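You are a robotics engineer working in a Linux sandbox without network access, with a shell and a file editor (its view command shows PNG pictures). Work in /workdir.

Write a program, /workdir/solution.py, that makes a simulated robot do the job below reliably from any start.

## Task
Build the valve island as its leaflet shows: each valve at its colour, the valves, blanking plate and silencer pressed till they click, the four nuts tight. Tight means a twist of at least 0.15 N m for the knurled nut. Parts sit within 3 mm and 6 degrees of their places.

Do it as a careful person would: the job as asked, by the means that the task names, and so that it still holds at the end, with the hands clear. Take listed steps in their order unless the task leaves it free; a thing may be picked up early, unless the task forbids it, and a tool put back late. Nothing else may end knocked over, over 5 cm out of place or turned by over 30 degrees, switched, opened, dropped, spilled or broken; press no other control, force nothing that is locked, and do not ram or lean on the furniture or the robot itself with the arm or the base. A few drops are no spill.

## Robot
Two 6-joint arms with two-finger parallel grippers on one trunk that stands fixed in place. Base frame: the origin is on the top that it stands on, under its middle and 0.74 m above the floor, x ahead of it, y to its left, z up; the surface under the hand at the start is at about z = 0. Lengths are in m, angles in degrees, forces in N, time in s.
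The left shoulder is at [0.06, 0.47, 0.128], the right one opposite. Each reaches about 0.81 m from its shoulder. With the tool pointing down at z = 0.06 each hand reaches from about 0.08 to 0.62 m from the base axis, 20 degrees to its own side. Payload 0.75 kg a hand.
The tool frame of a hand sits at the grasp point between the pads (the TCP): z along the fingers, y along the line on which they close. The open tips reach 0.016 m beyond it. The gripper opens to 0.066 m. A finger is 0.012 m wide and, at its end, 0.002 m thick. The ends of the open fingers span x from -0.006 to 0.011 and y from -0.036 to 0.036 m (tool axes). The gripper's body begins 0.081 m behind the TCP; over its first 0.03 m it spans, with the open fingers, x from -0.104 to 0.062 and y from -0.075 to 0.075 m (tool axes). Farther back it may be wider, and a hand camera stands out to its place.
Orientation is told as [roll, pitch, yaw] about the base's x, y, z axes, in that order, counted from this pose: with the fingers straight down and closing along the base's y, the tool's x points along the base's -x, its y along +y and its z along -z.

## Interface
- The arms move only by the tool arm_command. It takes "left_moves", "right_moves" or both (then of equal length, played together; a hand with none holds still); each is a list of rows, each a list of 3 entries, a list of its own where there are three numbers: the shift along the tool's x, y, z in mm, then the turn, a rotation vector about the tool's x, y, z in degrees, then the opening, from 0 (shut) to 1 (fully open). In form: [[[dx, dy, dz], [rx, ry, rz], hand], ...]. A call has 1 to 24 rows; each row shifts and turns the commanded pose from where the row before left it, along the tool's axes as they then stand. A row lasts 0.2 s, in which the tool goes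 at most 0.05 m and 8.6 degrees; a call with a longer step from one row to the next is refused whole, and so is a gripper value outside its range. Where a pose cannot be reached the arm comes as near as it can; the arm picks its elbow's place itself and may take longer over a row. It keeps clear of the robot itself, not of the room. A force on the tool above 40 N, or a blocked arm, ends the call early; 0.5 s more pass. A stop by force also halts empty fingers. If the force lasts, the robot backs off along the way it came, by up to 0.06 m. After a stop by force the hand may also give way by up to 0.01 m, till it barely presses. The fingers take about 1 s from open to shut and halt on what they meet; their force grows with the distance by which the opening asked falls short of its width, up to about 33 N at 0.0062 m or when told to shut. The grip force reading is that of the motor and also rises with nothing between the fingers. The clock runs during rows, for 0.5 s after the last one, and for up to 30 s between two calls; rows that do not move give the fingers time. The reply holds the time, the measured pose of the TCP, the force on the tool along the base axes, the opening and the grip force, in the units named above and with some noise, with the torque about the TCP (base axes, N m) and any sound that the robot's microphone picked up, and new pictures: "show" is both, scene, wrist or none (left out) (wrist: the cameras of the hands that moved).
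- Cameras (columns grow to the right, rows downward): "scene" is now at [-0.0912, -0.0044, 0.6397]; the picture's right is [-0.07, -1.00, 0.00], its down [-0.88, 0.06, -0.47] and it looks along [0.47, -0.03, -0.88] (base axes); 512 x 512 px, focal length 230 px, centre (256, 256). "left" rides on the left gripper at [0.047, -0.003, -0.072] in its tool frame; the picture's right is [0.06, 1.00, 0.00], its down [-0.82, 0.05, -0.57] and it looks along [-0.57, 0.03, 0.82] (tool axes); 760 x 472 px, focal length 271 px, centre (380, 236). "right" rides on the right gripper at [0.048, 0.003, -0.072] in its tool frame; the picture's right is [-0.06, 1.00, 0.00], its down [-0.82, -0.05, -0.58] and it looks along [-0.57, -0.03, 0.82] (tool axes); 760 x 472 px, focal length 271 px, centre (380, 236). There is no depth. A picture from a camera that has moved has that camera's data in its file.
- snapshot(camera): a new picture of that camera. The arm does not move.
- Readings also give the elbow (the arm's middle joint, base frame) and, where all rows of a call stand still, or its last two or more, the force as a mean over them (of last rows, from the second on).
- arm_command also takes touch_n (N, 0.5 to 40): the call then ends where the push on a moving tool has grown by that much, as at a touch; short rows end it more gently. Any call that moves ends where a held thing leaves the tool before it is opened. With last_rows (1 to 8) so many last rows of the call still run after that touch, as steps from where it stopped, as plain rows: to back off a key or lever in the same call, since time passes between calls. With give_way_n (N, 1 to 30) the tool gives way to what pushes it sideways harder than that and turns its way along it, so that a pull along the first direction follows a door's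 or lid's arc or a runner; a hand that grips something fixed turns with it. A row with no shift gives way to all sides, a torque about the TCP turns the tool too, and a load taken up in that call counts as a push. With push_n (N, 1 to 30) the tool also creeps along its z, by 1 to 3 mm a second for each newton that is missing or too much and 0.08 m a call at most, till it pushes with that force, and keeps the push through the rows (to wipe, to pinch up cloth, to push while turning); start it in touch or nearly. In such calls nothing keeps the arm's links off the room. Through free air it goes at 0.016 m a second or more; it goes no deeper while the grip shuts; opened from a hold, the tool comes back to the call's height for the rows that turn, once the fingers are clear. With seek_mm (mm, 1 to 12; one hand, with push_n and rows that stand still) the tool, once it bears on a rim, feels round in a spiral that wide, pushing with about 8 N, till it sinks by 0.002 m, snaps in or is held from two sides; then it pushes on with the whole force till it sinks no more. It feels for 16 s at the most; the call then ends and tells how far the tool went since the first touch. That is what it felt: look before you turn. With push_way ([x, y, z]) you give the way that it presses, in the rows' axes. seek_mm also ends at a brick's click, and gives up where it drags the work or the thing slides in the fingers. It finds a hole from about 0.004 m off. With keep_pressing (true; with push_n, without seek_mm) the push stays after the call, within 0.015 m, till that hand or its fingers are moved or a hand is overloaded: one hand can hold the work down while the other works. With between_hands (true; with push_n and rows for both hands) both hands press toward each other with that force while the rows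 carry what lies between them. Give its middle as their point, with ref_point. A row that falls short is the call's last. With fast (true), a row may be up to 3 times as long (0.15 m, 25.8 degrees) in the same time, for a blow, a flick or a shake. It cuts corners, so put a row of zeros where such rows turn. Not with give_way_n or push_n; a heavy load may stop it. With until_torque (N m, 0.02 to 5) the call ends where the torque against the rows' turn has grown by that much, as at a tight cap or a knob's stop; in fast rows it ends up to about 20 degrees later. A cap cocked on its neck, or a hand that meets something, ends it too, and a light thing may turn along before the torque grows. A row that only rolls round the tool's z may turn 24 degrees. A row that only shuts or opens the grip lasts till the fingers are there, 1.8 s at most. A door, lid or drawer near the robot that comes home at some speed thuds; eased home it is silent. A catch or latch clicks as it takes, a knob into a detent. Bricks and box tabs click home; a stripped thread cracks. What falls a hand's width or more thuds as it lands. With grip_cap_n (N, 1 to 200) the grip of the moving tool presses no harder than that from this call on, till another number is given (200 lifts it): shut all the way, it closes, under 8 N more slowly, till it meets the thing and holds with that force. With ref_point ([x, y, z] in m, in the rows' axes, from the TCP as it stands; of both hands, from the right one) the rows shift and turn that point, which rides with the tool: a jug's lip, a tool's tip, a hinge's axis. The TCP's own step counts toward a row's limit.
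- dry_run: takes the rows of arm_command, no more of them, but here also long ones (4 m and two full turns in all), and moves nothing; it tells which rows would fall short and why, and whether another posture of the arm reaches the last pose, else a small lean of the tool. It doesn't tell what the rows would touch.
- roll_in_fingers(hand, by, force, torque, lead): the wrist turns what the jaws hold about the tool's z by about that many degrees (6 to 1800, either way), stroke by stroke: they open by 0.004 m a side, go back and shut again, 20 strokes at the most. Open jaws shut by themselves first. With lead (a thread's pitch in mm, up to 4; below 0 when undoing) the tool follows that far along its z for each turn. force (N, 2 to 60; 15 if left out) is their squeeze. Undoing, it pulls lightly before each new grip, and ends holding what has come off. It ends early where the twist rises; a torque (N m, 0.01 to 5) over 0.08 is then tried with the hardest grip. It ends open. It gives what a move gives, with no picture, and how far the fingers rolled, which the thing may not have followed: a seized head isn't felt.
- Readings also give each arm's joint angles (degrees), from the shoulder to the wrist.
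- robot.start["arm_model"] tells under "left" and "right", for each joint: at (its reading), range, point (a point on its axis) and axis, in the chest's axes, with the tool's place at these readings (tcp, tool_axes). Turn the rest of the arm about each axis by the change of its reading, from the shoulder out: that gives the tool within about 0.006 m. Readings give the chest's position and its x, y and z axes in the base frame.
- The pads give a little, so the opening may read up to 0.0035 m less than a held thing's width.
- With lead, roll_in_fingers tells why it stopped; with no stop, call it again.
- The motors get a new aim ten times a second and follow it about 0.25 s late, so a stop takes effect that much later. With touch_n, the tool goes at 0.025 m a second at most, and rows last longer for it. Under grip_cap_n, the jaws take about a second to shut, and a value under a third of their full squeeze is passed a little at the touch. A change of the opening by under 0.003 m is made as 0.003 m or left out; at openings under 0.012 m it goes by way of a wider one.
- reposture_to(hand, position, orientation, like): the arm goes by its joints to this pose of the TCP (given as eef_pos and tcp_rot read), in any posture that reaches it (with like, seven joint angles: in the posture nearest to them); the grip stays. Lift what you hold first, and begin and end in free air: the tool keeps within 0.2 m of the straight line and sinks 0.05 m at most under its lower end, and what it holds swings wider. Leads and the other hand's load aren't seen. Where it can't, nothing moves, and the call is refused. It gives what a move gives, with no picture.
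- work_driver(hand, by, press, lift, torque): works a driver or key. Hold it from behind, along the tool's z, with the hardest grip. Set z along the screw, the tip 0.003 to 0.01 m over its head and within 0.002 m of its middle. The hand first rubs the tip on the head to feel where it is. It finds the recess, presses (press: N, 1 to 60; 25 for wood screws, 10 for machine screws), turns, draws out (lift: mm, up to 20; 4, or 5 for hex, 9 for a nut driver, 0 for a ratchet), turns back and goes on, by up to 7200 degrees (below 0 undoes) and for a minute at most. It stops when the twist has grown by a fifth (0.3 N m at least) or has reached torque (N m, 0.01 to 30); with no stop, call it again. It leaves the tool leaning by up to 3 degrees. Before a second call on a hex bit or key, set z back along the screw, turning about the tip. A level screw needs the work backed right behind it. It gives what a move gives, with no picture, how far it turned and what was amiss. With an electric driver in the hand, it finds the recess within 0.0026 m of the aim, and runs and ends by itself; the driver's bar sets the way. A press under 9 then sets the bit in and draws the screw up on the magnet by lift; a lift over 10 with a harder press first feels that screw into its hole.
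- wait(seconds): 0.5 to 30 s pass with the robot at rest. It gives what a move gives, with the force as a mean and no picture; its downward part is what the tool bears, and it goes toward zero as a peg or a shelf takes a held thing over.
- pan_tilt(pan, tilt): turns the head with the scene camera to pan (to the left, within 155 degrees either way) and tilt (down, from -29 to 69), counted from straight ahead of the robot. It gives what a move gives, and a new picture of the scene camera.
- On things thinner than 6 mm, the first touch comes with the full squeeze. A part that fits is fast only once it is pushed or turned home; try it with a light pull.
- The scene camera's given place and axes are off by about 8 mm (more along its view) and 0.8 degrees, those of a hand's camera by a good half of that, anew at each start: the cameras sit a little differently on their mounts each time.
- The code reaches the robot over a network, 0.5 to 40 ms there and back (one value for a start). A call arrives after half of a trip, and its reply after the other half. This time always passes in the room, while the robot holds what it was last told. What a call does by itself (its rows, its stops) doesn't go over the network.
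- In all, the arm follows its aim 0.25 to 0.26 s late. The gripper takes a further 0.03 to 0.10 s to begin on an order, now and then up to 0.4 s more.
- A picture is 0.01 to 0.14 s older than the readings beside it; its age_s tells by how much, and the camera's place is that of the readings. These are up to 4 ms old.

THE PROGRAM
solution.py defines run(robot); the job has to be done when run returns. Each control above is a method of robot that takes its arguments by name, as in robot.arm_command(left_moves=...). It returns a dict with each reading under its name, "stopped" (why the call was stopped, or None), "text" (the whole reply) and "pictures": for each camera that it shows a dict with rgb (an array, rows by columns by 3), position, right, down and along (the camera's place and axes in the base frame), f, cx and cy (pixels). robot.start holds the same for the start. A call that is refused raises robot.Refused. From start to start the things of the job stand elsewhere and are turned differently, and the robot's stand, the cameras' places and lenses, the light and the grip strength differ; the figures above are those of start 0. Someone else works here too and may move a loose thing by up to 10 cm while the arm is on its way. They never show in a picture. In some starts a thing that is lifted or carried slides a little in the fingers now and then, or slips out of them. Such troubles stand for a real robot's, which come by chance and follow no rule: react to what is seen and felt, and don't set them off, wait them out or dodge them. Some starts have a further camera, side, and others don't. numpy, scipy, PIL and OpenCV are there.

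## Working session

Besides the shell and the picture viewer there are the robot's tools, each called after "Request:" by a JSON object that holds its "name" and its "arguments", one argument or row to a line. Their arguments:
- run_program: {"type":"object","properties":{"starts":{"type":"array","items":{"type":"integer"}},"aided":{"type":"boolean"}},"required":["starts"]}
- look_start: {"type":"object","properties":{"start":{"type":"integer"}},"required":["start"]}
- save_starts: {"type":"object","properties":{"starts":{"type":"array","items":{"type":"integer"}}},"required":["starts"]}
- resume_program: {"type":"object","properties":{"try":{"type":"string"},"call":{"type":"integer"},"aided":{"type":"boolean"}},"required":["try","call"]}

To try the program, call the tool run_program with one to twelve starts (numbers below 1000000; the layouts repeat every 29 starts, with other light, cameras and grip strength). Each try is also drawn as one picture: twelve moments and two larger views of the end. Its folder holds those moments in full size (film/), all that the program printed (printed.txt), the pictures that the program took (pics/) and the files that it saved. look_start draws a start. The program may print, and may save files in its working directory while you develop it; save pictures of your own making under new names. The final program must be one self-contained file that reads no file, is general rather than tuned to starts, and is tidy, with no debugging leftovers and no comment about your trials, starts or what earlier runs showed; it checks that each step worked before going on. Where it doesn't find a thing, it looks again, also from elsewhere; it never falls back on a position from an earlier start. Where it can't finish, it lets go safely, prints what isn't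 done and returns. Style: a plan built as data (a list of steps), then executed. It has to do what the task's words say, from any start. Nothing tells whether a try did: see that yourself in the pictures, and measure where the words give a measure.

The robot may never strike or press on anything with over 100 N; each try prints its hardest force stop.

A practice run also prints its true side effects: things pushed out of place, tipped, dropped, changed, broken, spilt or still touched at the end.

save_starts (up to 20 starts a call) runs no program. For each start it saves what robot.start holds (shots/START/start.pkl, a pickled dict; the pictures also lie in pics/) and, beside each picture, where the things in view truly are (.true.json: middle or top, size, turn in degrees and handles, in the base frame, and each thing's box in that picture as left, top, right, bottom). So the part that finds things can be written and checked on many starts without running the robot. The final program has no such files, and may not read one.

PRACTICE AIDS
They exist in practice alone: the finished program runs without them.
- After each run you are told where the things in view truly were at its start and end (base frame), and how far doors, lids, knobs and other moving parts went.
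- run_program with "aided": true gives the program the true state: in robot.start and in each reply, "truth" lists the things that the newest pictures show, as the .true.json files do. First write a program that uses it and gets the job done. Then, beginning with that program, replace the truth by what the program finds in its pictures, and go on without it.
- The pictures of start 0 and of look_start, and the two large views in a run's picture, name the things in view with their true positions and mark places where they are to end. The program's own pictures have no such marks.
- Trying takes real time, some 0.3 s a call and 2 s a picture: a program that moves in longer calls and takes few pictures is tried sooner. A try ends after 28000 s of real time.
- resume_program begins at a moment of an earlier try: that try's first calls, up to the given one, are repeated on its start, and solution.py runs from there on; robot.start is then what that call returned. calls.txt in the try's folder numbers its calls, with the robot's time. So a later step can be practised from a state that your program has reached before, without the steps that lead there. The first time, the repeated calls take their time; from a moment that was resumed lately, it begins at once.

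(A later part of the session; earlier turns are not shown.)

```bash
cd /workdir && cat src/h_work.py
```

```text
# ---------------------------------------------------------------- the work

class Fitter(Cell):
    """Fetches the parts, turning them over and passing them on by way of the table where need be."""

    def seats(self, step):
        return equivalents(step.kind, self.manifold @ pose(step.seat))

    def next_move(self, step):
        """The part to take for a step, and the way to move it: to its seat, or else to a better place for that."""
        kind, options, moves = step.kind, grips(step.kind), []
        ends = ways_to_hold(self.arms, kind, self.seats(step), self.bodies(), step.depth + 12, step.lean)
        ends = {key: way for key, way in ends.items() if options[key[1]].steady}
        if not ends:
            raise Trouble("no hand can reach the seat")
        starts = {thing: ways_to_hold(self.arms, kind, equivalents(kind, thing.pose), self.bodies(but=thing))
                  for thing in self.loose if thing.kind == kind}
        starts = {thing: ways for thing, ways in starts.items() if ways}
        for thing, ways in starts.items():
            for (arm, number), (cost, where) in ways.items():
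                if (arm, number) in ends:
                    cost += ends[arm, number][0] - options[number].cost
                    moves.append((thing, Way(cost, arm, options[number], where, None)))
        toward, (usual, odd) = apply(self.manifold, step.seat), UPS[kind]
        upright = [pose([250, 0, 0]) @ turn(Z, yaw) @ resting(kind, usual[0]) for yaw in range(0, 360, 20)]
        turners = ways_to_hold(self.arms, kind, upright, [], lean=PUTTING_LEAN)
        detours = [(usual[:1], ends, 3), (usual, turners, 25), (odd, turners, 35), (usual + odd, {}, 60)]
        for ups, takers, bother in detours:
            if all(way.cost > bother + 9 for _, way in moves):
                for (thing, ways), up in itertools.product(starts.items(), ups):
                    way = stopover(kind, ways, takers, up, toward, self.bodies(but=thing))
                    moves += [(thing, way._replace(cost=way.cost + bother))] if way else []
        return min(moves, key=lambda move: move[1].cost, default=(None, None))

    def fetch(self, step):
        """Gets a part into a hand that can put it on its seat; gives that arm."""
        for count in range(16):
            if all(thing.kind != step.kind for thing in self.loose):
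                self.look_for(step.kind)
            thing, way = self.next_move(step)
            thing = thing or min((each for each in self.loose if each.kind == step.kind), key=lambda each: each.quality)
            if not thing.quality:
                self.inspect(thing.middle, [way.arm] if way else self.arms)
                thing.visits += 1
                self.loose = [each for each in self.loose if each.quality or each.visits < 3]
                continue
            if not way:
                raise Trouble(f"no hand can get at the {step.kind}")
            self.last_place = thing.middle
            log("move", thing.kind, thing.middle.round(), way.arm.side, round(way.cost, 1), way.grip.width,
                "lean", round(angle(-(way.start @ way.grip.pose)[:3, 2], Z)), None if way.stop is None else way.stop[:3, 3].round())
            thing = self.approach(thing, way)
            if thing and self.take(thing, way):
                if way.stop is None:
                    return way.arm
                self.put_down(way.arm, way.stop)
            elif count > 4:
                way.arm.failures.append(way.start @ way.grip.pose)
        raise Trouble("the part doesn't get any nearer")

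    def look_for(self, kind):
        """Seeks a missing part with the head's camera, then with the hands' cameras all over the mat."""
        self.survey(self.overview())
        places = [np.array([x, y, 0.0]) for x in range(80, 560, 150) for y in range(-525, 526, 150)]
        places = [p for p in places if clearance(np.array([[*p[:2], 10, 0]]), self.surroundings()) > 0]
        places.sort(key=lambda place: norm(place - self.last_place))
        for place in [thing.middle for thing in self.loose if thing.kind == kind] + places:
            self.inspect(place, [min(self.arms, key=lambda arm: norm(place - arm.shoulder[:3, 3]))])
            if any(thing.kind == kind and thing.quality for thing in self.loose):
                return
        raise Trouble(f"no {kind} is to be found")

    def hover(self, arm, tool, backs):
        """Goes to a pose behind this one of the tool, as far back as the arm can."""
        for back, rise in backs:
            joints = arm.reach(pose(Z * rise) @ tool @ pose(-Z * back))
            if joints is not None and clearance(arm_balls(arm, joints, arm.opening), self.bodies()) > 4:
                return self.go(arm, joints)
        arm.failures.append(tool)
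        raise Trouble("there is no room to come near")

    def approach(self, thing, way):
        """Looks at the part from close by; gives it as now seen, or None if the way no longer suits it."""
        way.arm.opening = FULL_GAP
        self.hover(way.arm, way.start @ way.grip.pose, [(65, 0), (45, 25), (45, 0), (20, 25), (0, 25)])
        self.notice(way.arm.view(), thing.middle)
        for seen in self.loose:
            if seen.kind == thing.kind and seen.quality and norm(seen.middle - thing.middle) < 20:
                seen.pose = nearest_equivalent(seen.kind, seen.pose, way.start)
                tool = seen.pose @ way.grip.pose
                if (norm(as_six(inverse(way.start) @ seen.pose)[3:]) < 0.4
                        and np.isfinite(strain(way.arm, tool, 20, TAKING_LEAN + 5))
                        and best_opening(way.arm, tool, way.grip.width, self.bodies(but=seen))):
                    return seen
        return None

    def take(self, thing, way):
        """Picks the part up, unless a last look shows that it lies otherwise by now; tells whether it did."""
        arm, grip = way.arm, way.grip
        arm.opening = best_opening(arm, thing.pose @ grip.pose, grip.width, self.bodies(but=thing))
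        arm.glide(arm.backed_off(thing.pose @ grip.pose, [(22, 0), (12, 12), (0, 18)]))
        before = thing.pose
        self.sharpen(arm.view(), thing, 4)
        log("   near", round(thing.quality, 2), six(before, thing.pose))
        if thing.quality < 0.4 or angle(thing.pose[:3, 2], before[:3, 2]) > 30:
            thing.quality = 0
            arm.rise(40)
            return False
        thing.pose = nearest_equivalent(thing.kind, thing.pose, before)
        tool = thing.pose @ grip.pose
        arm.glide(pose(Z * 4) @ tool)
        arm.alight(tool, 0.9)
        arm.grip(0)
        self.loose.remove(thing)
        self.holder, self.held = arm, Thing(thing.kind, inverse(arm.tool) @ thing.pose)
        self.grip, self.width = grip, grip.width
        self.check_grip()
        self.learn_held(arm.view())
        arm.rise(25)
        self.check_grip()
        return True

    def check_grip(self):
        if not -4 < self.holder.gap - self.width < 3:
            raise Trouble(f"the fingers don't hold the {self.held.kind} as they should")

    def learn_held(self, view):
        """Measures how the part lies in the fingers while it still rests on the table."""
        tool, held = self.holder.tool, self.held
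        shape, where = held.body.shape, tool @ held.pose
        edges, shifts = visible_edges(view, Body(shape, where), []), lattice(5, 0.7, X, Y)
        turns = [0] if held.kind == "nut" else range(-8, 9, 2)
        where = sweep(view, where, edges, pose(apply(tool, PAD)), shifts, Z, turns)
        seen = fit(view, Body(shape, where), [1.5, 1.5, 0.7, 0.7, 0.7, 2], (5, 3, 2), self.bodies())
        log("   gripped", round(seen.quality, 2), seen.count, six(tool @ held.pose, seen.pose))
        if seen.quality < 0.35:
            raise Trouble(f"the {held.kind} can't be made out in the fingers")
        held.pose, self.traced = inverse(tool) @ seen.pose, trace(view, Body(shape, seen.pose))

    def look_at_held(self, view):
        """Follows the part if it has slid in the fingers."""
        tool, held = self.holder.tool, self.held
        shape, where, axes = held.body.shape, tool @ held.pose, tool[:3, :3]
        seen = fit(view, Body(shape, where), [1, 0.3, 1, 0.5, 1.5, 0.5], (3, 2), axes=axes, traced=self.traced)
        if seen.quality < 0.8:
            where = sweep(view, where, self.traced, tool @ pose(PAD), lattice(10, 1, X, Z), Y, range(-24, 25, 3))
            slid = fit(view, Body(shape, where), [1.5, 0.5, 1.5, 2, 3, 2], (4, 3, 2), axes=axes, traced=self.traced)
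            log("   slid?", round(seen.quality, 2), round(slid.quality, 2), six(tool @ held.pose, slid.pose))
            if slid.quality > seen.quality + 0.07:
                seen = slid
        log("   held", round(seen.quality, 2), seen.count, six(tool @ held.pose, seen.pose))
        if seen.quality < 0.45:
            raise Trouble(f"the {held.kind} can't be made out in the fingers")
        held.pose = inverse(tool) @ seen.pose

    def carry(self, where, least):
        """Takes the held part through free air to some way above a pose: at least that far."""
        tool = self.holder.backed_off(where @ inverse(self.held.pose), [(0, least + more) for more in (12, 8, 4, 0)])
        self.go(self.holder, self.holder.joints_for(tool), 15)
        self.check_grip()

    def put_down(self, arm, where):
        self.carry(where, 8)
        self.look_at_held(arm.view())
        tool = where @ inverse(self.held.pose)
        arm.glide(pose(Z * 6) @ tool)
        arm.lower(11)
        thing = Thing(self.held.kind, pose((arm.tool - tool)[:3, 3] * [1, 1, 0]) @ where, 0.5)
        self.let_go()
        self.loose.append(thing)

    def set_aside(self):
        """Stands the held part on a free place on the table, by feel."""
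        arm, held, bodies = self.holder, self.held, self.bodies()

        def lowest():
            return apply(arm.tool @ held.pose, held.body.shape.corners)[:, 2].min()

        if lowest() > 8:
            if clearance(arm_balls(arm, arm.joints, arm.gap, held.body), bodies) < 8:
                arm.rise(45)
            starts = {(arm, self.grip.number): (0, arm.tool @ held.pose)}
            ups = itertools.chain(*UPS[held.kind])
            ways = (stopover(held.kind, starts, {}, up, arm.tool[:3, 3], bodies) for up in ups)
            way = next(filter(None, ways), None)
            if way:
                self.go(arm, arm.joints_for(pose(Z * 20) @ way.stop @ self.grip.pose), 15)
        arm.lower(lowest() + 7)
        self.let_go()

    def free_hands(self):
        """Puts down what is held, and lifts the hands away from things."""
        for arm in self.arms:
            arm.relax()
        if self.held:
            self.holder.grip(0)
            if self.holder.gap > 3:
                self.set_aside()
        self.held = None
        for arm in self.arms:
            arm.grip(arm.gap + 8)
            if clearance(arm_balls(arm, arm.joints, arm.gap), self.bodies()) < 20:
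                arm.rise(50)
            arm.grip(FULL_GAP)

    def let_go(self):
        """Opens the fingers as far as there is room, and draws them back."""
        arm, self.held = self.holder, None
        arm.grip(best_opening(arm, arm.tool, self.width, self.bodies()) or self.width + 6)
        tool = arm.backed_off(arm.tool, [(60, 0), (45, 15), (25, 25), (0, 25)])
        if arm.reach(tool) is None:
            arm.rise(25)
        else:
            arm.glide(tool)
```

```bash
cd /workdir && cat src/i_mount.py src/j_run.py
```

```text
# ---------------------------------------------------------------- mounting

# Where the fingertips press on a part that has not clicked yet, and how far apart they are for that.
PRESS_POINTS = {**{kind: ((0, 8, 31.5), 16) for kind in VALVES},
                "blanking plate": ((0, 0, 19.5), 14), "silencer": ((0, 0, 53.5), 0)}
PITCH, FREE_TURNS = 1.25, 5.5  # of the stems' thread, and how far a nut is sure to run on it before it bears
TIGHT, SNUG = 0.35, 0.22  # the twist in N m to which a nut is done up, and the one that will do if the fingers slip
COIL_PLAY = 12  # how far a coil can turn either way on its valve
NUT_GRIP, NUT_OPENING = 20.5, 39.0  # the tool's height over the foot of a nut that it turns, and the gap between grips


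def next_shift(misses):
    """Where beside its seat, as that is seen, a part is likeliest to go on after it did not at these places."""
    shifts = lattice(3.6, 0.4, X, Y)
    tried = sum(3 * np.exp(-(norm(shifts - miss) / 1.1) ** 2) for miss in misses)
    return shifts[np.argmin((norm(shifts) / 1.8) ** 2 + tried)]


class Builder(Fitter):
    """Puts the parts on the manifold and makes them fast."""

    def __init__(self, robot):
        super().__init__(robot)
        self.done, self.turns = [], {}
        self.head_turns = [(0, 60), (-10, 54), (10, 66)]

    def mount(self, step):
        if step not in self.mounted:
            self.put_on(step)
        step.finish(self, step)

    def look_at_island(self, view):
        """The island's pose as a hand's picture shows it."""
        shape = self.island.shape
        carried = [Body(self.held.body.shape, self.holder.tool @ self.held.pose)] if self.held else []

        def fitted(where):
            edges = visible_edges(view, Body(shape, where), carried)
            where = sweep(view, where, edges, pose(where[:3, 3]), lattice(7, 0.7, X, Y), Z, (-1, -0.5, 0, 0.5, 1))
            return fit(view, Body(shape, where), [1, 1, 0.5, 0.1, 0.1, 0.5], (3, 2, 2), carried)

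        seen = fitted(self.manifold)
        if seen.quality < 0.4:
            poses = [self.manifold @ turn(Z, yaw) for yaw in range(-8, 9, 2)]
            seen = fitted(search(view, shape, poses, 20, carried, cells=80)[0][1])
            log("   widely")
        log("   island", round(seen.quality, 2), seen.count, six(self.manifold, seen.pose))
        if seen.quality < 0.4:
            raise Trouble("the manifold is no longer where it was")
        if apart(seen.pose, self.manifold, [(-150, 0, TOP), (150, 0, TOP)]) > 2.2:
            self.manifold = level(seen.pose)
        return seen.pose

    def look_at_seat(self, step, like):
        """Measures the held part and its seat in one picture; gives the seat's pose."""
        self.check_grip()
        view = self.holder.view()
        self.look_at_held(view)
        seat = nearest_equivalent(step.kind, self.look_at_island(view) @ pose(step.seat), like)
        log("   rel", six(seat, self.holder.tool @ self.held.pose))
        return seat

    def offset(self, seat):
        """Where the held part is, counted from its seat."""
        return (inverse(seat) @ self.holder.tool @ self.held.pose)[:3, 3]

    def put_on(self, step):
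        """Fetches the part and lets it down onto its seat; a part that clicks gets a first press there."""
        arm = self.fetch(step)
        seats = self.seats(step)
        tools = np.array(seats) @ inverse(self.held.pose)
        cramped = [room_for(arm, tool, self.width + 8, self.bodies()) < 1.5 for tool in tools]
        costs = np.minimum(strain(arm, tools, step.depth + 12), 500 - slack(backward(arm.shoulder, tools)))
        seat = seats[np.argmin(costs + 50 * np.array(cramped))]
        self.carry(seat, step.depth + 8)
        seat = self.look_at_seat(step, seat)
        arm.glide(seat @ pose(Z * (step.depth + 7)) @ inverse(self.held.pose))
        self.feel_for_seat(step, self.look_at_seat(step, seat))
        self.mounted.append(step)
        self.held, self.turns[step] = None, 0.0
        for force in step.presses:
            if not arm.clicks:
                arm.press(force)
        self.let_go()

    def feel_for_seat(self, step, seat):
        """Lets the part down, here and there beside the last try, till it goes as deep as it does without force."""
        def deep_enough(offset):
            """Where the part has twice been stopped higher than it could be, the heights are counted from there."""
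            rim = sorted([step.depth] * 2 + [stop[2] for stop in stops])[-2]
            return offset[2] < step.rest + 2.2 + min(rim - step.depth, 2.5)

        def is_on():
            return arm.clicks or deep_enough(self.offset(seat))

        arm, stops = self.holder, []
        for each in self.arms:
            each.clicks = 0
        for _ in range(12):
            shift = next_shift([stop * [1, 1, 0] for stop in stops if not deep_enough(stop)])
            arm.alight(seat @ pose(shift + Z * (step.depth + 4)) @ inverse(self.held.pose))
            log("   entry", six(seat, arm.tool @ self.held.pose))
            height = np.inf
            while self.offset(seat)[2] < height - 1.5 and not is_on():
                height = self.offset(seat)[2]
                arm.lower(height - step.rest + 5)
                log("   down", step.kind, six(seat, arm.tool @ self.held.pose))
                if self.offset(seat)[2] > step.depth - 3.5:
                    break
            if not is_on():
                seat = self.look_at_seat(step, seat)
            if is_on():
                self.check_grip()
                if not arm.clicks and self.offset(seat)[2] < step.rest - 3.5:
                    raise Trouble(f"the {step.kind} goes down too far")
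                return
            stops.append(self.offset(seat))
            arm.rise(max(step.depth + 6 - self.offset(seat)[2], 5))
        arm.failures.append(arm.tool)
        raise Trouble(f"the {step.kind} doesn't go onto its seat")

    def sightings(self, step):
        """By how many degrees a part is turned on its seat, in each of up to four pictures that show it there."""
        point, shape = apply(self.manifold, step.seat), SHAPES[step.kind]
        for count in range(4):
            at_hand = not count and norm(self.holder.tool[:3, 3] - point) < 150
            arm = self.holder if at_hand else self.look_from_above(point, self.arms)
            if arm:
                view = arm.view()
                island = self.look_at_island(view)
                seat, others = island @ pose(step.seat), [self.island_without(step)._replace(pose=island)]
                seen = fit_on_seat(view, Body(shape, seat), others, COIL_PLAY * (step.kind == "coil"))
                score = seen.quality + presence(view, Body(shape, seen.pose), others)
                log("   present", round(seen.quality, 2), round(score, 2), six(seat, seen.pose)[5])
                if score > 1.1:
                    yield heading(seat[:3, :3].T @ seen.pose[:3, 0])

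    def check_in_place(self, step):
        if next(self.sightings(step), None) is None:
            self.mounted.remove(step)
            raise Trouble(f"the {step.kind} is not on its seat")

    def skew(self, coil):
        """By how many degrees a coil is turned, going by most pictures of it; one that is well in line will do."""
        sightings = self.sightings(coil)
        first = next(sightings, None)
        if first is None:
            self.check_in_place(coil)
            return 0.0
        return first if abs(first) < 1.8 else np.median([first, *sightings])

    def square_up(self, coil, skew):
        """Grips a coil that is turned by so many degrees, and turns it into line with its valve."""
        seat, options = self.manifold @ pose(coil.seat), grips("coil")
        ways = ways_to_hold(self.arms, "coil", [seat], self.bodies(), lean=coil.lean)
        keys = [key for key in ways if options[key[1]].steady]
        if not keys:
            raise Trouble("no hand can get at the coil")
        arm, number = min(keys, key=lambda key: ways[key][0])
        grip, self.width = options[number].pose, options[number].width
        opening = best_opening(arm, seat @ grip, self.width, self.bodies())
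        seat = self.come_to(arm, seat @ turn(Z, skew) @ grip, opening) @ pose(coil.seat)
        arm.grip(0)
        log("   squared", arm.gap, skew, six(seat @ grip, arm.tool))
        arm.glide(seat @ turn(Z, -skew) @ inverse(seat) @ arm.tool)
        log("   turned", arm.gap, six(seat @ grip, arm.tool))
        arm.relax()
        self.let_go()

    def align(self, coil):
        for allowed in (2, 2.5, 3, 3.5):
            skew = self.skew(coil)
            if abs(skew) < allowed:
                return
            self.square_up(coil, skew)
        raise Trouble("the coil stays askew")

    def fasten(self, step):
        """Tightens a nut, and does so again if the coil under it has to be put right."""
        coil = next(other for other in self.mounted if other.name == step.after)
        for allowed in (3, 3.5, 4, 4.5):
            self.screw_tight(step)
            if abs(self.skew(coil)) < allowed:
                return
            self.ease(step)
            self.align(coil)
        self.screw_tight(step)
        raise Trouble("the coil turns with the nut")

    def come_to(self, arm, tool, opening):
        """Takes the hand down to a pose at the island, after a look from above; gives the island's pose as seen."""
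        self.holder = arm
        arm.grip(opening)
        self.hover(arm, tool, [(0, 45), (0, 25)])
        tool = inverse(self.manifold) @ tool
        island = self.look_at_island(arm.view())
        arm.glide(pose(Z * 8) @ island @ tool)
        arm.alight(island @ tool, 0.9)
        return island

    def come_over(self, point, choices, opening):
        """Takes the fingertips down to a point of the island, with one of these arms and yaws, leaning if need be."""
        tips, bodies, ways = apply(self.manifold, point), self.bodies(), []
        for (arm, yaw), lean in itertools.product(choices, (0, 10, 20, 30)):
            axes = tool_axes(yaw, lean, heading(tips - arm.shoulder[:3, 3]))
            tool = pose(tips - axes @ TIPS, axes)
            if np.isfinite(strain(arm, tool)) and room_for(arm, tool, opening, bodies) > 1:
                ways.append((float(strain(arm, tool)), arm, tool))
        if not ways:
            raise Trouble("no hand can get at the part")
        _, arm, tool = min(ways, key=lambda way: way[0])
        return self.come_to(arm, tool, opening)

    def click_home(self, step):
        """Presses on the part with the fingertips, harder and harder, unless it has clicked already."""
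        if any(arm.clicks for arm in self.arms):
            return
        point, opening = PRESS_POINTS[step.kind]
        yaws = [heading(self.manifold[:3, 1]) + flip for flip in (0, 180)]
        tips = np.add(step.seat, point) + Z * (step.rest + 4)
        self.come_over(tips, list(itertools.product(self.arms, yaws)), opening)
        arm = self.holder
        arm.lower(12)
        for force in (25, 33, 41, 48, 55):
            if not arm.clicks:
                arm.press(force)
        arm.rise(45)
        if not arm.clicks:
            self.check_in_place(step)
            raise Trouble(f"the {step.kind} doesn't click")

    def wrist_room(self, arm, place):
        """The longest run of angles of the last joint through which the upright hand can turn at this place."""
        joints, bodies = backward(arm.shoulder, pose(place, FINGERS_DOWN)), self.surroundings()

        def clear(degrees):
            turned = np.r_[joints[:5], math.radians(degrees)]
            return slack(turned) > 0 and clearance(arm_balls(arm, turned, NUT_OPENING), bodies) > 15

        runs = [list(run) for free, run in itertools.groupby(range(-155, 156, 5), clear) if free]
        return [(degrees, math.degrees(joints[5]) - degrees) for degrees in max(runs, key=len, default=[])]

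    def come_to_nut(self, step):
        """Takes an upright hand to a nut; gives the least and the most angle that the last joint can take there."""
        place = apply(self.manifold, step.seat) + Z * (step.rest + NUT_GRIP)
        rooms = {arm: self.wrist_room(arm, place) for arm in self.arms}
        enough = max(14, *(0.6 * len(room) for room in rooms.values()))
        choices = [(arm, yaw) for arm, room in rooms.items() if len(room) > enough for _, yaw in room[2:-2:3]]
        tips = np.add(step.seat, Z * (self.nut_height(step) + NUT_GRIP - TIPS[2]))
        seat, self.width = self.come_over(tips, choices, NUT_OPENING) @ pose(step.seat), SHAPES["nut"].size[0]
        self.holder.glide(self.round_nut(step, seat))
        return rooms[self.holder][0][0], rooms[self.holder][-1][0]

    def round_nut(self, step, seat):
        """The pose of the hand, turned as it is now, in which it grips the nut."""
        yaw = heading(-self.holder.tool[:3, 0])
        return pose(seat[:3, 3] + Z * (self.nut_height(step) + NUT_GRIP), tool_axes(yaw))

    def grip_nut(self, step, wrist):
        """Turns the open hand over the nut till its last joint has that angle, centres it and grips."""
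        arm = self.holder
        arm.rise(5)
        arm.roll(wrist - arm.wrist)
        seat = self.look_at_nut(step)
        arm.alight(self.round_nut(step, seat), 0.5)
        arm.grip(0)
        if not -4 < arm.gap - self.width < 3:
            self.let_go()
            self.check_in_place(step)
            raise Trouble("the fingers don't find the nut")

    def screw_tight(self, step):
        """Runs the nut down stroke by stroke till it is tight, and is seen to be down on the coil."""
        least, most = self.come_to_nut(step)
        arm = self.holder
        for _ in range(12 * 310 // (most - least) + 3):
            self.grip_nut(step, least)
            tight = self.stroke(step, most)
            arm.relax()
            arm.grip(NUT_OPENING)
            if tight:
                arm.rise(5)
                self.look_at_nut(step)
                if self.nut_height(step) < 3:
                    return self.let_go()
        raise Trouble("the nut turns without getting tight")

    def ease(self, step):
        """Undoes a nut by a part of a turn."""
        least, most = self.come_to_nut(step)
        self.grip_nut(step, most)
        back = min(120, most - least)
        self.holder.roll(-back, pause=2)
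        self.turns[step] -= back / 360
        self.holder.relax()
        self.let_go()

    def nut_height(self, step):
        """How far a nut is above its seat, going by the turns that it has had."""
        return max(step.rest - PITCH * self.turns[step], 0)

    def look_at_nut(self, step):
        """The seat's pose, from where the nut shows above it. A nut that has not followed the turns is counted anew."""
        view, shape = self.holder.view(), SHAPES["nut"]
        island = self.look_at_island(view)
        seat, others = island @ pose(step.seat), [self.island_without(step)._replace(pose=island)]
        edges = visible_edges(view, Body(shape, pose(Z * self.nut_height(step)) @ seat), others, faint=True)
        rough = sweep(view, seat, edges, seat, np.arange(-2, 12, 0.5)[:, None] * Z, Z, [0])
        on_stem = fit(view, Body(shape, rough), [0.05, 0.05, 3, 0.1, 0.1, 0.1], (3, 2), others, traced=edges)
        height = (on_stem.pose - seat)[2, 3]
        if on_stem.quality > 0.4 and height > self.nut_height(step) + 3.5:
            self.turns[step] = max(step.rest - height, 0) / PITCH
        above = pose(Z * self.nut_height(step))
        rough = sweep(view, above @ seat, edges, seat, lattice(3, 0.5, X, Y), Z, [0])
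        nut = fit(view, Body(shape, rough), [1.5, 1.5, 0.05, 0.1, 0.1, 0.1], (3, 2), others, traced=edges)
        log("   nut", round(nut.quality, 2), six(above @ seat, nut.pose)[:2], round(height - self.nut_height(step), 1),
            (inverse(self.holder.tool) @ nut.pose)[:3, 3])
        return inverse(above) @ nut.pose

    def stroke(self, step, most):
        """Turns the nut, briskly while it is sure to run free and else in small steps; tells whether it got tight."""
        arm, gap, twists = self.holder, self.holder.gap, [0.0]
        brisk = min(most - arm.wrist, 360 * (FREE_TURNS - self.turns[step]))
        while most - arm.wrist > 10 and arm.gap > max(gap - 1.3, self.width - 4):
            before = arm.wrist
            if brisk > 15:
                arm.roll(brisk, until_torque=0.12)
                brisk = 0
            else:
                arm.roll(14 if twists[-1] < 0.13 else 6, pause=3)
                twists.append(arm.twist)
            self.turns[step] += (arm.wrist - before) / 360
            log("   stroke", round(self.turns[step], 2), round(arm.twist, 2), arm.tool[:3, 3].round(1), round(arm.gap, 1))
            if twists[-1] > TIGHT or sum(twist > SNUG for twist in twists) > 3:
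                return True
        return False

    def prepare(self):
        """Finds the manifold, measures the arms on it and takes stock of the table."""
        view = self.overview()
        self.find_manifold(view)
        self.find_leaflet(view)
        self.measure_arms()
        view = self.overview()
        self.correct_head(view)
        self.find_leaflet(view)
        self.survey(view)

    def start_over(self):
        """Frees the hands and turns the head, to see the table from another side."""
        self.free_hands()
        pan, tilt = self.head_turns[0]
        self.head_turns = self.head_turns[1:] + self.head_turns[:1]
        self.robot.pan_tilt(pan=pan, tilt=tilt)

    def recover(self):
        """Frees the hands after a trouble and takes stock of the table anew."""
        self.free_hands()
        view = self.overview()
        before = self.manifold
        self.find_manifold(view)
        if apart(before, self.manifold, self.island.shape.corners) < 7:
            self.manifold = before
        self.survey(view)


# ---------------------------------------------------------------- the plan

# stage: the leaflet's number for the step; seat: the part's place on the manifold; depth: how far above it the part
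# begins to engage; rest: how far above it the part stops without force; lean: how far the hand may lean there;
# presses: the forces to try before letting go; finish: what makes the part fast; after: the step that it stands on.
Step = namedtuple("Step", "stage name kind seat depth rest lean presses finish after")
COLOURS = ("red", "green", "yellow", "blue")
PLAN = [
    *(Step(1, f"{c} valve", f"{c} valve", (STATIONS[c], -0.5, TOP), PIN_HEIGHT, 2, 31, (20, 30),
           Builder.click_home, None) for c in COLOURS),
    Step(2, "silencer", "silencer", (*PORT[:2], PORT[2] - 14.5), 14, 4, 61, (20,), Builder.click_home, None),
    Step(2, "blanking plate", "blanking plate", (STATIONS["black"], 0, TOP), PIN_HEIGHT, 2, 31, (20, 30),
         Builder.click_home, None),
    *(Step(3, f"{c} coil", "coil", (STATIONS[c], STEM_Y, TOP + BODY_TOP), STEM_TOP - BODY_TOP, 0, 31, (),
           Builder.align, f"{c} valve") for c in COLOURS),
    *(Step(4, f"{c} nut", "nut", (STATIONS[c], STEM_Y, TOP + BODY_TOP + COIL_HEIGHT), 12, 7.5, 16, (),
           Builder.fasten, f"{c} coil") for c in COLOURS),
]
TRIES, ROUNDS = 4, 2  # a step that fails so often in a row gets another round after the others of its stage


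def attempt(builder, name, action, restore, kind=None):
    """Repeats the action, restoring order before each new try, till it works; tells whether it did."""
    for count in range(TRIES):
        try:
            if count:
                restore()
            action()
            return True
        except (Trouble, builder.robot.Refused) as trouble:
            builder.upset.add(kind)
            print(f"{name}: {trouble}")
            log("TROUBLE", name, trouble)
            hook(builder, "trouble")
    return False


def work_through(builder, plan):
    for _, stage in itertools.groupby(plan, lambda step: step.stage):
        for step in list(stage) * ROUNDS:
            if step not in builder.done and step.after in [None, *(done.name for done in builder.done)]:
                log("STEP", step.name)
                if attempt(builder, step.name, lambda: builder.mount(step), builder.recover, step.kind):
                    builder.done.append(step)
                else:
                    attempt(builder, "clearing the hands", builder.recover, builder.free_hands)
                hook(builder, step.name)


def run(robot):
    builder = Builder(robot)
    hook(builder, "begin")
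    if attempt(builder, "getting ready", builder.prepare, builder.start_over):
        hook(builder, "ready")
        work_through(builder, PLAN)
    attempt(builder, "clearing the hands", builder.overview, builder.free_hands)
    for step in PLAN:
        if step not in builder.done:
            print("Not done:", step.name)
```

```bash
cd /workdir && cat src/f_cell.py src/g_grips.py
```

```text
# ---------------------------------------------------------------- the cell: what is where

class Thing:
    """A loose part. Its quality tells how well its edges fitted the last near picture; 0 before there was one."""

    def __init__(self, kind, where, quality=0.0):
        self.kind, self.pose, self.quality, self.visits = kind, where, quality, 0

    @property
    def middle(self):
        return apply(self.pose, SHAPES[self.kind].middle)

    @property
    def body(self):
        return Body(SHAPES[self.kind], self.pose)

    @property
    def lies_oddly(self):
        if self.kind == "silencer":
            return abs(self.pose[2, 2]) > 0.5
        return all(angle(self.pose[2, :3], up) > 30 for up in UPS[self.kind][0])

    @property
    def flip(self):
        """The move in its own frame that turns it upside down on the spot."""
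        return pose(Z * SHAPES[self.kind].size[2]) @ turn(Y, 180)

    def overlaps(self, other):
        pairs = (self, other), (other, self)
        return min(clearance(np.array([[*a.middle, 0]]), [b.body], np.inf) for a, b in pairs) < 4

    def has_room(self, bodies):
        """Whether it could lie like this beside the bodies and the robot's feet; only what rolls gets near those."""
        corners = apply(self.pose, SHAPES[self.kind].corners)
        return (clearance(np.c_[corners, np.zeros(len(corners))], bodies, np.inf) > -7
                and all(norm(self.middle[:2] - foot) > radius + 22 * (self.kind not in ROUND) for foot, radius in FEET))

    def lookalikes(self):
        """Things that take up nearly the same room."""
        if self.kind in VALVES:
            return [Thing(kind, self.pose) for kind in VALVES if kind != self.kind]
        turns = {"coil": [turn(Z, 90), turn(Z, 180), turn(Z, 270), self.flip],
                 "blanking plate": [turn(Z, 180), self.flip, self.flip @ turn(Z, 180)],
                 "silencer": [pose(Z * 75) @ turn(Y, 180)]}
        things = [Thing(self.kind, self.pose @ each) for each in turns.get(self.kind, [])]
        return [thing for thing in things if abs(apply(thing.pose, thing.body.shape.corners)[:, 2].min()) < 4]


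def level(where):
    """The pose flat on the table that is nearest to this one."""
    return pose(where[:3, 3] * [1, 1, 0]) @ turn(Z, heading(where[:3, 0]))


class Cell:
    """The two arms, and what is known of the things on the table."""

    def __init__(self, robot):
        self.robot = robot
        self.arms = [Arm(robot, side) for side in SHOULDER]
        self.manifold = pose([270, -40, 0])
        self.leaflet = pose([400, -50, 0]) @ turn(Z, -90)
        self.mounted, self.loose, self.looks = [], [], []
        self.upset = set()  # the kinds of which one may have come to lie in an unusual way
        self.held, self.last_place = None, self.manifold[:3, 3]
        self.head_error = np.eye(4)

    @property
    def island(self):
        return Body(island_shape(tuple(self.mounted)), self.manifold)

    def island_without(self, step):
        return Body(island_shape(tuple(other for other in self.mounted if other != step)), self.manifold)

    def surroundings(self):
        return [Body(FIXTURES, np.eye(4)), Body(SHAPES["leaflet"], self.leaflet)]

    def bodies(self, but=None):
        return [*self.surroundings(), self.island] + [t.body for t in self.loose if t is not but]

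    def go(self, arm, joints, margin=20.0):
        """Moves through free air, with the other arm parked."""
        for other in self.arms:
            if other is not arm:
                self.park(other)
        self.travel(arm, joints, margin)

    def travel(self, arm, joints, margin=20.0):
        path = route(arm, joints, self.bodies(), self.held and self.held.body, margin)
        if path is None:
            arm.failures.append(forward(arm.shoulder, joints))
            raise Trouble(f"the {arm.side} arm has no clear way")
        arm.follow(path)

    def park(self, arm):
        home = arm.reach(arm.shoulder @ pose([230, 0, 140], FINGERS_DOWN))
        if np.abs(arm.joints - home).max() > 0.15:
            self.travel(arm, home)

    def overview(self):
        """A picture of the head's camera with both arms out of the way."""
        for arm in self.arms:
            self.park(arm)
        picture = self.robot.snapshot(camera="scene")["pictures"]["scene"]
        return View(picture, self.head_error @ told_camera(picture))

    def find_manifold(self, view):
        """Tries where it was, then the likeliest other places, till its edges fit."""
        shape, ruled_out, rough, finds = self.island.shape, self.surroundings()[:1], self.manifold, []
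        anyhow = [pose([270, -40, 0]) @ turn(Z, yaw) for yaw in range(0, 360, 10)]
        for count in range(4):
            if count:
                rough = search(view, shape, anyhow, 280, ruled_out, cells=40)[0][1]
                ruled_out.append(Body(shape, rough))
            poses = [rough @ turn(Z, yaw + flip) for yaw in (-5, 0, 5) for flip in (0, 180)]
            likeness, where = search(view, shape, poses, 25, cells=100)[0]
            seen = fit(view, Body(shape, where), [8, 8, 0.1, 0.1, 0.1, 3], (3, 2, 2))
            log("   manifold", round(likeness, 2), round(seen.quality, 2), seen.pose[:2, 3].round())
            finds.append((likeness + seen.quality, seen.pose))
            if likeness + seen.quality > 1.55:
                break
        score, where = max(finds, key=lambda find: find[0])
        if score < 1.35:
            raise Trouble("the manifold is not in sight")
        self.manifold = level(where)

    def find_leaflet(self, view):
        poses = [pose([430, -60, 0]) @ turn(Z, yaw) for yaw in range(-120, -59, 3)]
        self.leaflet = search(view, SHAPES["leaflet's foot"], poses, 190, [self.island], cells=70, rim=6)[0][1]

    def sight_manifold(self, view, yaws, radius):
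        """The manifold as it seems to stand in a picture whose camera's pose is only roughly known."""
        shape = self.island.shape
        fits = []
        for _, where in search(view, shape, [self.manifold @ turn(Z, yaw) for yaw in yaws], radius, cells=80)[:3]:
            fits.append(fit(view, Body(shape, where), [15, 15, 15, 5, 5, 5], (14, 10, 7, 5, 3, 2)))
            if fits[-1].quality > 0.8:
                break
        return max(fits, key=lambda result: result.quality)

    def gauge_postures(self, arm, count):
        """Postures as unlike each other as can be, from which the arm's camera sees the manifold."""
        random, bodies, postures = np.random.default_rng(1), self.bodies(), []
        for _ in range(1500):
            point = apply(self.manifold, [random.uniform(-110, 110), 0, TOP])
            axes = tool_axes(random.uniform(0, 360), random.uniform(0, 35), random.uniform(0, 360))
            tool = viewing(point, axes, random.uniform(205, 260))
            joints = arm.reach(tool)
            if joints is not None and tool[2, 3] > 140 and clearance(arm_balls(arm, joints, FULL_GAP), bodies) > 55:
                postures.append(joints)
            if len(postures) == 120:
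                break
        chosen = sorted(postures, key=lambda joints: norm(joints - arm.joints))[:1]
        while postures and len(chosen) < count:
            chosen.append(max(postures, key=lambda q: norm((q - np.array(chosen)) * [1, 1, 1, 1.5, 1.5, 0.5]).min()))
        return chosen[:1] + sorted(chosen[1:], key=lambda joints: joints[5])

    def measure_arms(self):
        """Finds each arm's joint offsets and camera mount from pictures of the manifold."""
        sightings = []
        for arm in self.arms:
            own = []
            for joints in self.gauge_postures(arm, 10):
                try:
                    self.go(arm, joints, 45)
                except Trouble:
                    continue
                view = arm.view()
                yaws = [yaw + flip for yaw in range(-12, 13, 4) for flip in (0, 180)[:1 if own or sightings else 2]]
                seen = self.sight_manifold(view, yaws if len(own) < 2 else (-3, 0, 3), 55)
                log("gauge", arm.side, np.degrees(joints).round(), round(seen.quality, 2), seen.count)
                if seen.quality > 0.75 and seen.count > 100:
                    if angle(seen.pose[:3, 0], self.manifold[:3, 0]) > 90:
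                        self.manifold = self.manifold @ turn(Z, 180)
                    own.append(Sighting(arm, arm.read, inverse(view.camera) @ seen.pose, seen.sharpness))
                    self.manifold, _ = calibrate(self.arms, sightings + own, self.manifold)
            if len(own) < 6:
                raise Trouble(f"the {arm.side} camera saw too little of the manifold")
            sightings += own
        self.manifold, misses = calibrate(self.arms, sightings, self.manifold)
        log("misses", misses.round(1), [(np.degrees(a.offsets).round(2), a.mount[:3, 3].round(1)) for a in self.arms])
        if np.percentile(misses, 80) > 6:
            raise Trouble("the pictures of the manifold don't agree")

    def correct_head(self, view):
        """Corrects the pose of the head's camera by the manifold, whose place the arms have measured."""
        shape = self.island.shape
        rough = search(view, shape, [self.manifold @ turn(Z, yaw) for yaw in (-2, 0, 2)], 40, cells=100)[0][1]
        seen = fit(view, Body(shape, rough), [8, 8, 8, 0.1, 0.1, 3], (3, 2, 2))
        if seen.quality > 0.6:
            shift = self.manifold @ inverse(seen.pose)
            self.head_error, view.camera = shift @ self.head_error, shift @ view.camera

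    def survey(self, view):
        """Takes stock of the loose things anew from a picture of the head's camera; hidden ones may still be there."""
        hidden = [Thing(t.kind, t.pose) for t in self.loose if visibility(view, t.body, [self.island]) < 0.7]
        self.loose = []
        self.discover(view, 1100, self.spot)
        self.loose += [thing for thing in hidden if not any(thing.overlaps(other) for other in self.loose)]

    def discover(self, view, reach, examine):
        """Adds the things that the picture shows and that aren't known yet."""
        tried = []
        for _ in range(3):
            places = [p for p in patches(view, self.bodies(), reach) if all(norm(p - t) > 15 for t in tried)]
            for place in places:
                tried.append(place)
                if clearance(np.array([[*place[:2], 10, 0]]), [t.body for t in self.loose]) > 2:
                    examine(view, place)
            if not places:
                break

    def spot(self, view, place):
        """Adds the thing at that place in a far picture."""
        others = self.bodies()
        for upset in [(), self.upset][:1 + bool(self.upset)]:
            match = recognise(view, place, others, upset)[0]
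            thing = Thing(match.kind, match.pose)
            if (match.likeness > 0.68 and visibility(view, thing.body, others) > 0.6
                    and thing.has_room(self.surroundings())):
                return self.loose.append(thing)

    def identify(self, view, place, guesses=()):
        """Adds the thing at that place in a near picture, if the picture looks down on it steeply enough."""
        def weigh(thing):
            self.sharpen(view, thing, 10 if thing in guesses else 4)
            gain = evidence(view, thing.body, others)
            sure = thing.quality > 0.48 and gain.mean() > 0.1 and thing.has_room([*self.surroundings(), self.island])
            return sure, math.log(max(gain.sum(), 1)) + thing.quality - 0.2 * thing.lies_oddly

        if not view.looks_down_on(place):
            return
        others = self.bodies()
        things = [Thing(match.kind, match.pose) for match in recognise(view, place, others, self.upset)]
        weights = {thing: weigh(thing) for thing in [*things, *guesses] if visibility(view, thing.body, others) > 0.6}
        if weights:
            weights.update({thing: weigh(thing) for thing in max(weights, key=weights.get).lookalikes()})
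            thing = max(weights, key=weights.get)
            log("   identify", place.round(), thing.kind, thing.middle.round(), np.round(weights[thing], 2), round(thing.quality, 2))
            if weights[thing][0]:
                self.loose = [other for other in self.loose if other.quality or not other.overlaps(thing)] + [thing]

    def sharpen(self, view, thing, radius):
        """Fits the edges of a loose thing, within that radius of where it is thought to be, to a near picture."""
        others = self.bodies(but=thing)
        turns = [0] if len(equivalents(thing.kind, thing.pose)) > 1 else range(-9, 10, 3)
        edges = visible_edges(view, thing.body, others)
        where = sweep(view, thing.pose, edges, pose(thing.middle), lattice(radius, 1, X, Y), Z, turns)
        seen = fit(view, Body(thing.body.shape, where), [2, 2, 0.5, 0.5, 0.5, 4], (5, 3, 2), others)
        thing.quality = seen.quality
        if seen.quality > 0.4:
            thing.pose = seen.pose
            in_doubt = thing.kind == "nut" and "nut" in self.upset and abs(seen.pose[2, 2]) > 0.9
            plain = view.looks_down_on(thing.middle) and norm(view.eye - thing.middle) < 255
            if in_doubt and plain and shows_collar(view, seen.pose) != thing.lies_oddly:
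                thing.pose = seen.pose @ thing.flip

    def notice(self, view, point, radius=95):
        """Brings up to date what is known of the loose things round a point, from a hand's picture."""
        for thing in sorted(self.loose, key=lambda t: norm(t.middle - point)):
            if norm(thing.middle - point) < radius and visibility(view, thing.body, self.bodies(but=thing)) > 0.8:
                before = thing.quality
                if before:
                    self.sharpen(view, thing, 6)
                if thing.quality < max(0.5, before - 0.2):
                    thing.quality = 0
                    if view.looks_down_on(thing.middle * [1, 1, 0]):
                        self.loose.remove(thing)
                        self.identify(view, thing.middle * [1, 1, 0], [thing])
        self.discover(view, 330, self.identify)

    def inspect(self, point, arms):
        """Looks at what lies on the table round a point, if one of the arms can."""
        point = point * [1, 1, 0]
        arm = self.look_from_above(point, arms) or self.look_from_above(point, self.arms)
        if arm:
            self.notice(arm.view(), point)

    def look_from_above(self, point, arms):
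        """Takes the camera of one of these arms as steeply over a point as can be, to a new side each time.

        Gives that arm, or None if there is no room.
        """
        bodies, choices = self.bodies(), []
        for arm, yaw, lean, distance in itertools.product(arms, range(0, 360, 30), (0, 15, 30, 45, 55), (205, 245)):
            tool = viewing(point, tool_axes(yaw, lean, heading(point - arm.shoulder[:3, 3])), distance)
            joints, eye = arm.reach(tool), (tool @ arm.mount)[:3, 3]
            if joints is not None:
                stale = sum(norm(eye - earlier) < 45 and norm(point - aim) < 20 for earlier, aim in self.looks)
                cost = angle(eye - point, Z) + distance / 4 + 4 * norm(joints - arm.joints) + 25 * stale
                choices.append((cost, arm, joints, eye))
        for _, arm, joints, eye in sorted(choices, key=lambda choice: choice[0]):
            if clearance(arm_balls(arm, joints, FULL_GAP), bodies) > 25:
                self.looks.append((eye, point))
                arm.opening = FULL_GAP
                self.go(arm, joints)
                return arm
        return None


# ---------------------------------------------------------------- choosing grips

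PAD, TIPS = np.array([0, 0, 11.5]), np.array([2.2, 0, 15.7])  # in the tool's frame: where the fingers hold, and end
TAKING_LEAN, PUTTING_LEAN = 47, 68  # how far the hand may lean to take a thing from the table, and to put it down
# For each kind: where the fingertips may hold it, the direction in which they close, its width there,
# what that hold costs beside the best, and whether it is steady enough for mounting.
HOLDS = {
    **{kind: [((0, 0, 22), X, 30, 0, True), ((0, STEM_Y, 48), Y, 9, 3, False), ((0, 0, 20), Y, 60, 6, False),
              ((0, -14, 20.5), Z, 41, 6, False)] for kind in VALVES},
    "blanking plate": [((0, 0, 11), X, 30, 0, True), ((0, 0, 10), Z, 20, 3, False), ((0, 0, 10), Y, 60, 6, True)],
    "coil": [((0, 0, 16), X, 28, 0, True), ((0, 6, 15), Y, 40, 3, False), ((0, -8, 14), Z, 28, 4, False)],
    "silencer": [((0, 0, 36), X, 18, 0, True)],
    "nut": [((0, 0, 9.5), X, 23, 0, True), ((0, 0, 6), X, 23, 2, False), ((0, 0, 7), Z, 14, 4, False)],
}
Grip = namedtuple("Grip", "number pose width cost steady")  # the pose is the tool's, in the thing's frame
Way = namedtuple("Way", "cost arm grip start stop")  # poses of the thing; no stop where it goes to its seat


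@functools.cache
def grips(kind):
    result = []
    for point, closing, width, cost, steady in HOLDS[kind]:
        first = np.roll(closing, 1)
        for y, degrees in itertools.product((closing, -closing), range(0, 360, 15)):
            z = apply(turn(closing, degrees), first)
            axes = np.array([np.cross(y, z), y, z]).T
            tool, balls = pose(point - axes @ PAD, axes), hand_balls(min(width + 10, FULL_GAP))
            if (SHAPES[kind].clearance(apply(tool, balls[:, :3])) - balls[:, 3]).min() > 1:
                result.append(Grip(len(result), tool, width, cost, steady))
    return result


def equivalents(kind, where):
    """The poses that can't be told from this one."""
    if kind not in ROUND:
        return [where]
    if abs(where[2, 2]) > 0.9:
        return [where @ turn(Z, yaw) for yaw in range(0, 360, 20)]
    x = unit(np.cross(Z, where[:3, 2]))
    return [pose(where[:3, 3], np.array([x, np.cross(where[:3, 2], x), where[:3, 2]]).T)]


def nearest_equivalent(kind, where, like):
    """The pose that can't be told from this one and is turned most nearly as the other is."""
    if kind not in ROUND:
        return where
    return where @ turn(Z, heading(where[:3, :3].T @ like[:3, 0]))


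def gap_to_feet(arm, tools):
    """How far the hand in these poses is from the room round the arm's foot and the mast's that it is kept out of."""
    balls = np.array([(0, s * y, z, r) for s in (-1, 1) for y, z, r in ((56, -100, 30), (47, -60, 24), (30, 10, 3))]
                     + [(47, 0, -80, 18), (-80, 0, -108, 30), (0, 0, -145, 48), (0, 0, -215, 48)])
    x, y, z = np.moveaxis(tools[..., :3, :3] @ balls[:, :3].T + tools[..., :3, 3:], -2, 0)
    beside = np.minimum(np.hypot(x - arm.shoulder[0, 3], y - arm.shoulder[1, 3]) - 114, np.hypot(x, y) - 54)
    return (np.hypot(np.maximum(beside, 0), np.maximum(z - 85, 0)) - balls[:, 3]).min(-1)


def strain(arm, tools, lift=25.0, most_lean=PUTTING_LEAN):
    """What it costs the arm to take each of these poses and one a little higher: inf where it can't."""
    lean = np.degrees(np.arccos(np.clip(-tools[..., 2, 2], -1, 1)))
    room = np.minimum(slack(backward(arm.shoulder, tools)), slack(backward(arm.shoulder, pose(Z * lift) @ tools)))
    usable = (room > 0) & (lean < most_lean) & (np.abs(tools[..., 2, 1]) < 0.25)
    hemmed = (np.maximum(15 - gap_to_feet(arm, tools), 0) / 3.5) ** 2
    failed = sum((norm((tools - tool)[..., :3, 3]) < 80) * (norm((tools - tool)[..., :3, :3]).max(-1) < 0.3)
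                 for tool in arm.failures)
    stretched = np.maximum(12 - room, 0) / 4 + np.maximum(3.5 - room, 0) ** 2
    cost = (lean / 25) ** 2 + lean / 15 + stretched + hemmed + 8 * failed ** 2
    return np.where(usable, cost, np.inf)


def room_for(arm, tool, opening, bodies):
    """How near the hand comes to anything at this pose and on its last stretch to it."""
    joints = [backward(arm.shoulder, tool @ pose(-Z * back)) for back in (0, 15, 35)]
    balls = [arm_balls(arm, q, opening) for q in joints if not np.isnan(q).any()]
    return clearance(np.vstack(balls), bodies, table=1.0) if balls else -1


def best_opening(arm, tool, width, bodies):
    """The widest opening up to 12 mm a side that keeps clear of the bodies, or None."""
    for spare, needed in ((24, 4), (16, 3), (10, 2), (6, 1.5)):
        opening = min(width + spare, FULL_GAP)
        if room_for(arm, tool, opening, bodies) > needed:
            return opening
    return None


def ways_to_hold(arms, kind, poses, bodies, lift=25.0, lean=TAKING_LEAN):
    """For each arm and grip that work at one of these poses of a thing: the cost and the cheapest such pose."""
    ways, options = {}, grips(kind)
    tools = np.array(poses)[:, None] @ np.array([grip.pose for grip in options])
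    for arm in arms:
        costs = strain(arm, tools, lift, lean)
        for number, grip in enumerate(options):
            for index in np.argsort(costs[:, number])[:8]:
                if np.isinf(costs[index, number]):
                    break
                opening = best_opening(arm, tools[index, number], grip.width, bodies)
                if opening:
                    tight = (min(grip.width + 24, FULL_GAP) - opening) / 12
                    ways[arm, number] = costs[index, number] + grip.cost + tight, poses[index]
                    break
    return ways


def free_spots(kind, bodies):
    """Places in front of the robot where the thing can be put down with room round it."""
    spots = np.array([(x, y, 10.0) for x in range(70, 460, 25) for y in range(-350, 351, 25)])
    distance = np.min([shape.clearance(apply(inverse(where), spots)) for shape, where in bodies], 0)
    need = norm(SHAPES[kind].size[:2]) / 2 + 12
    return spots[distance > need] * [1, 1, 0], np.maximum(need + 30 - distance[distance > need], 0) / 15


def stopover(kind, starts, ends, up, toward, bodies):
    """The cheapest way to put the thing down with that side up, where one of the ends can take it; else None."""
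    options = grips(kind)
    spots, cramped = free_spots(kind, bodies)
    rests = np.array([turn(Z, yaw) @ resting(kind, up) for yaw in range(0, 360, 20)])
    poses = np.array([pose(spot) for spot in spots])[:, None] @ rests
    begin = next(iter(starts.values()))[1][:3, 3]
    detour = (norm(spots - begin) + 0.7 * norm(spots - toward)) / 150 + cramped

    def cheapest(ways, lean):
        keys = [key for key in sorted(ways, key=lambda key: ways[key][0])
                if (rests @ options[key[1]].pose)[:, 2, 2].min() < -math.cos(math.radians(lean))][:24]
        costs = [strain(arm, poses @ options[number].pose, 25, lean) + ways[arm, number][0] for arm, number in keys]
        return keys, np.array(costs).reshape(len(keys), *poses.shape[:2])

    def first_clear(keys, costs, where):
        """The cheapest arm and grip that have room at this pose, and their cost."""
        for index in np.argsort(costs)[:6]:
            arm, number = keys[index]
            opening = min(options[number].width + 16, FULL_GAP)
            if np.isfinite(costs[index]) and room_for(arm, where @ options[number].pose, opening, bodies) > 3:
                return keys[index], costs[index]
        return None, np.inf

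    put_keys, put = cheapest(starts, PUTTING_LEAN)
    take_keys, take = cheapest(ends if put_keys else {}, TAKING_LEAN)
    if not put_keys or (ends and not take_keys):
        return None
    total = put.min(0) + (take.min(0) if ends else 0) + detour[:, None]
    best, least = None, np.inf
    for flat in np.argsort(total, None)[:600]:
        i, j = np.unravel_index(flat, total.shape)
        if total[i, j] >= least - 3:
            break
        key, cost = first_clear(put_keys, put[:, i, j], poses[i, j])
        cost += detour[i] + (first_clear(take_keys, take[:, i, j], poses[i, j])[1] if key and ends else 0)
        if cost < least:
            best, least = Way(cost, key[0], options[key[1]], starts[key][1], poses[i, j]), cost
    return best
```

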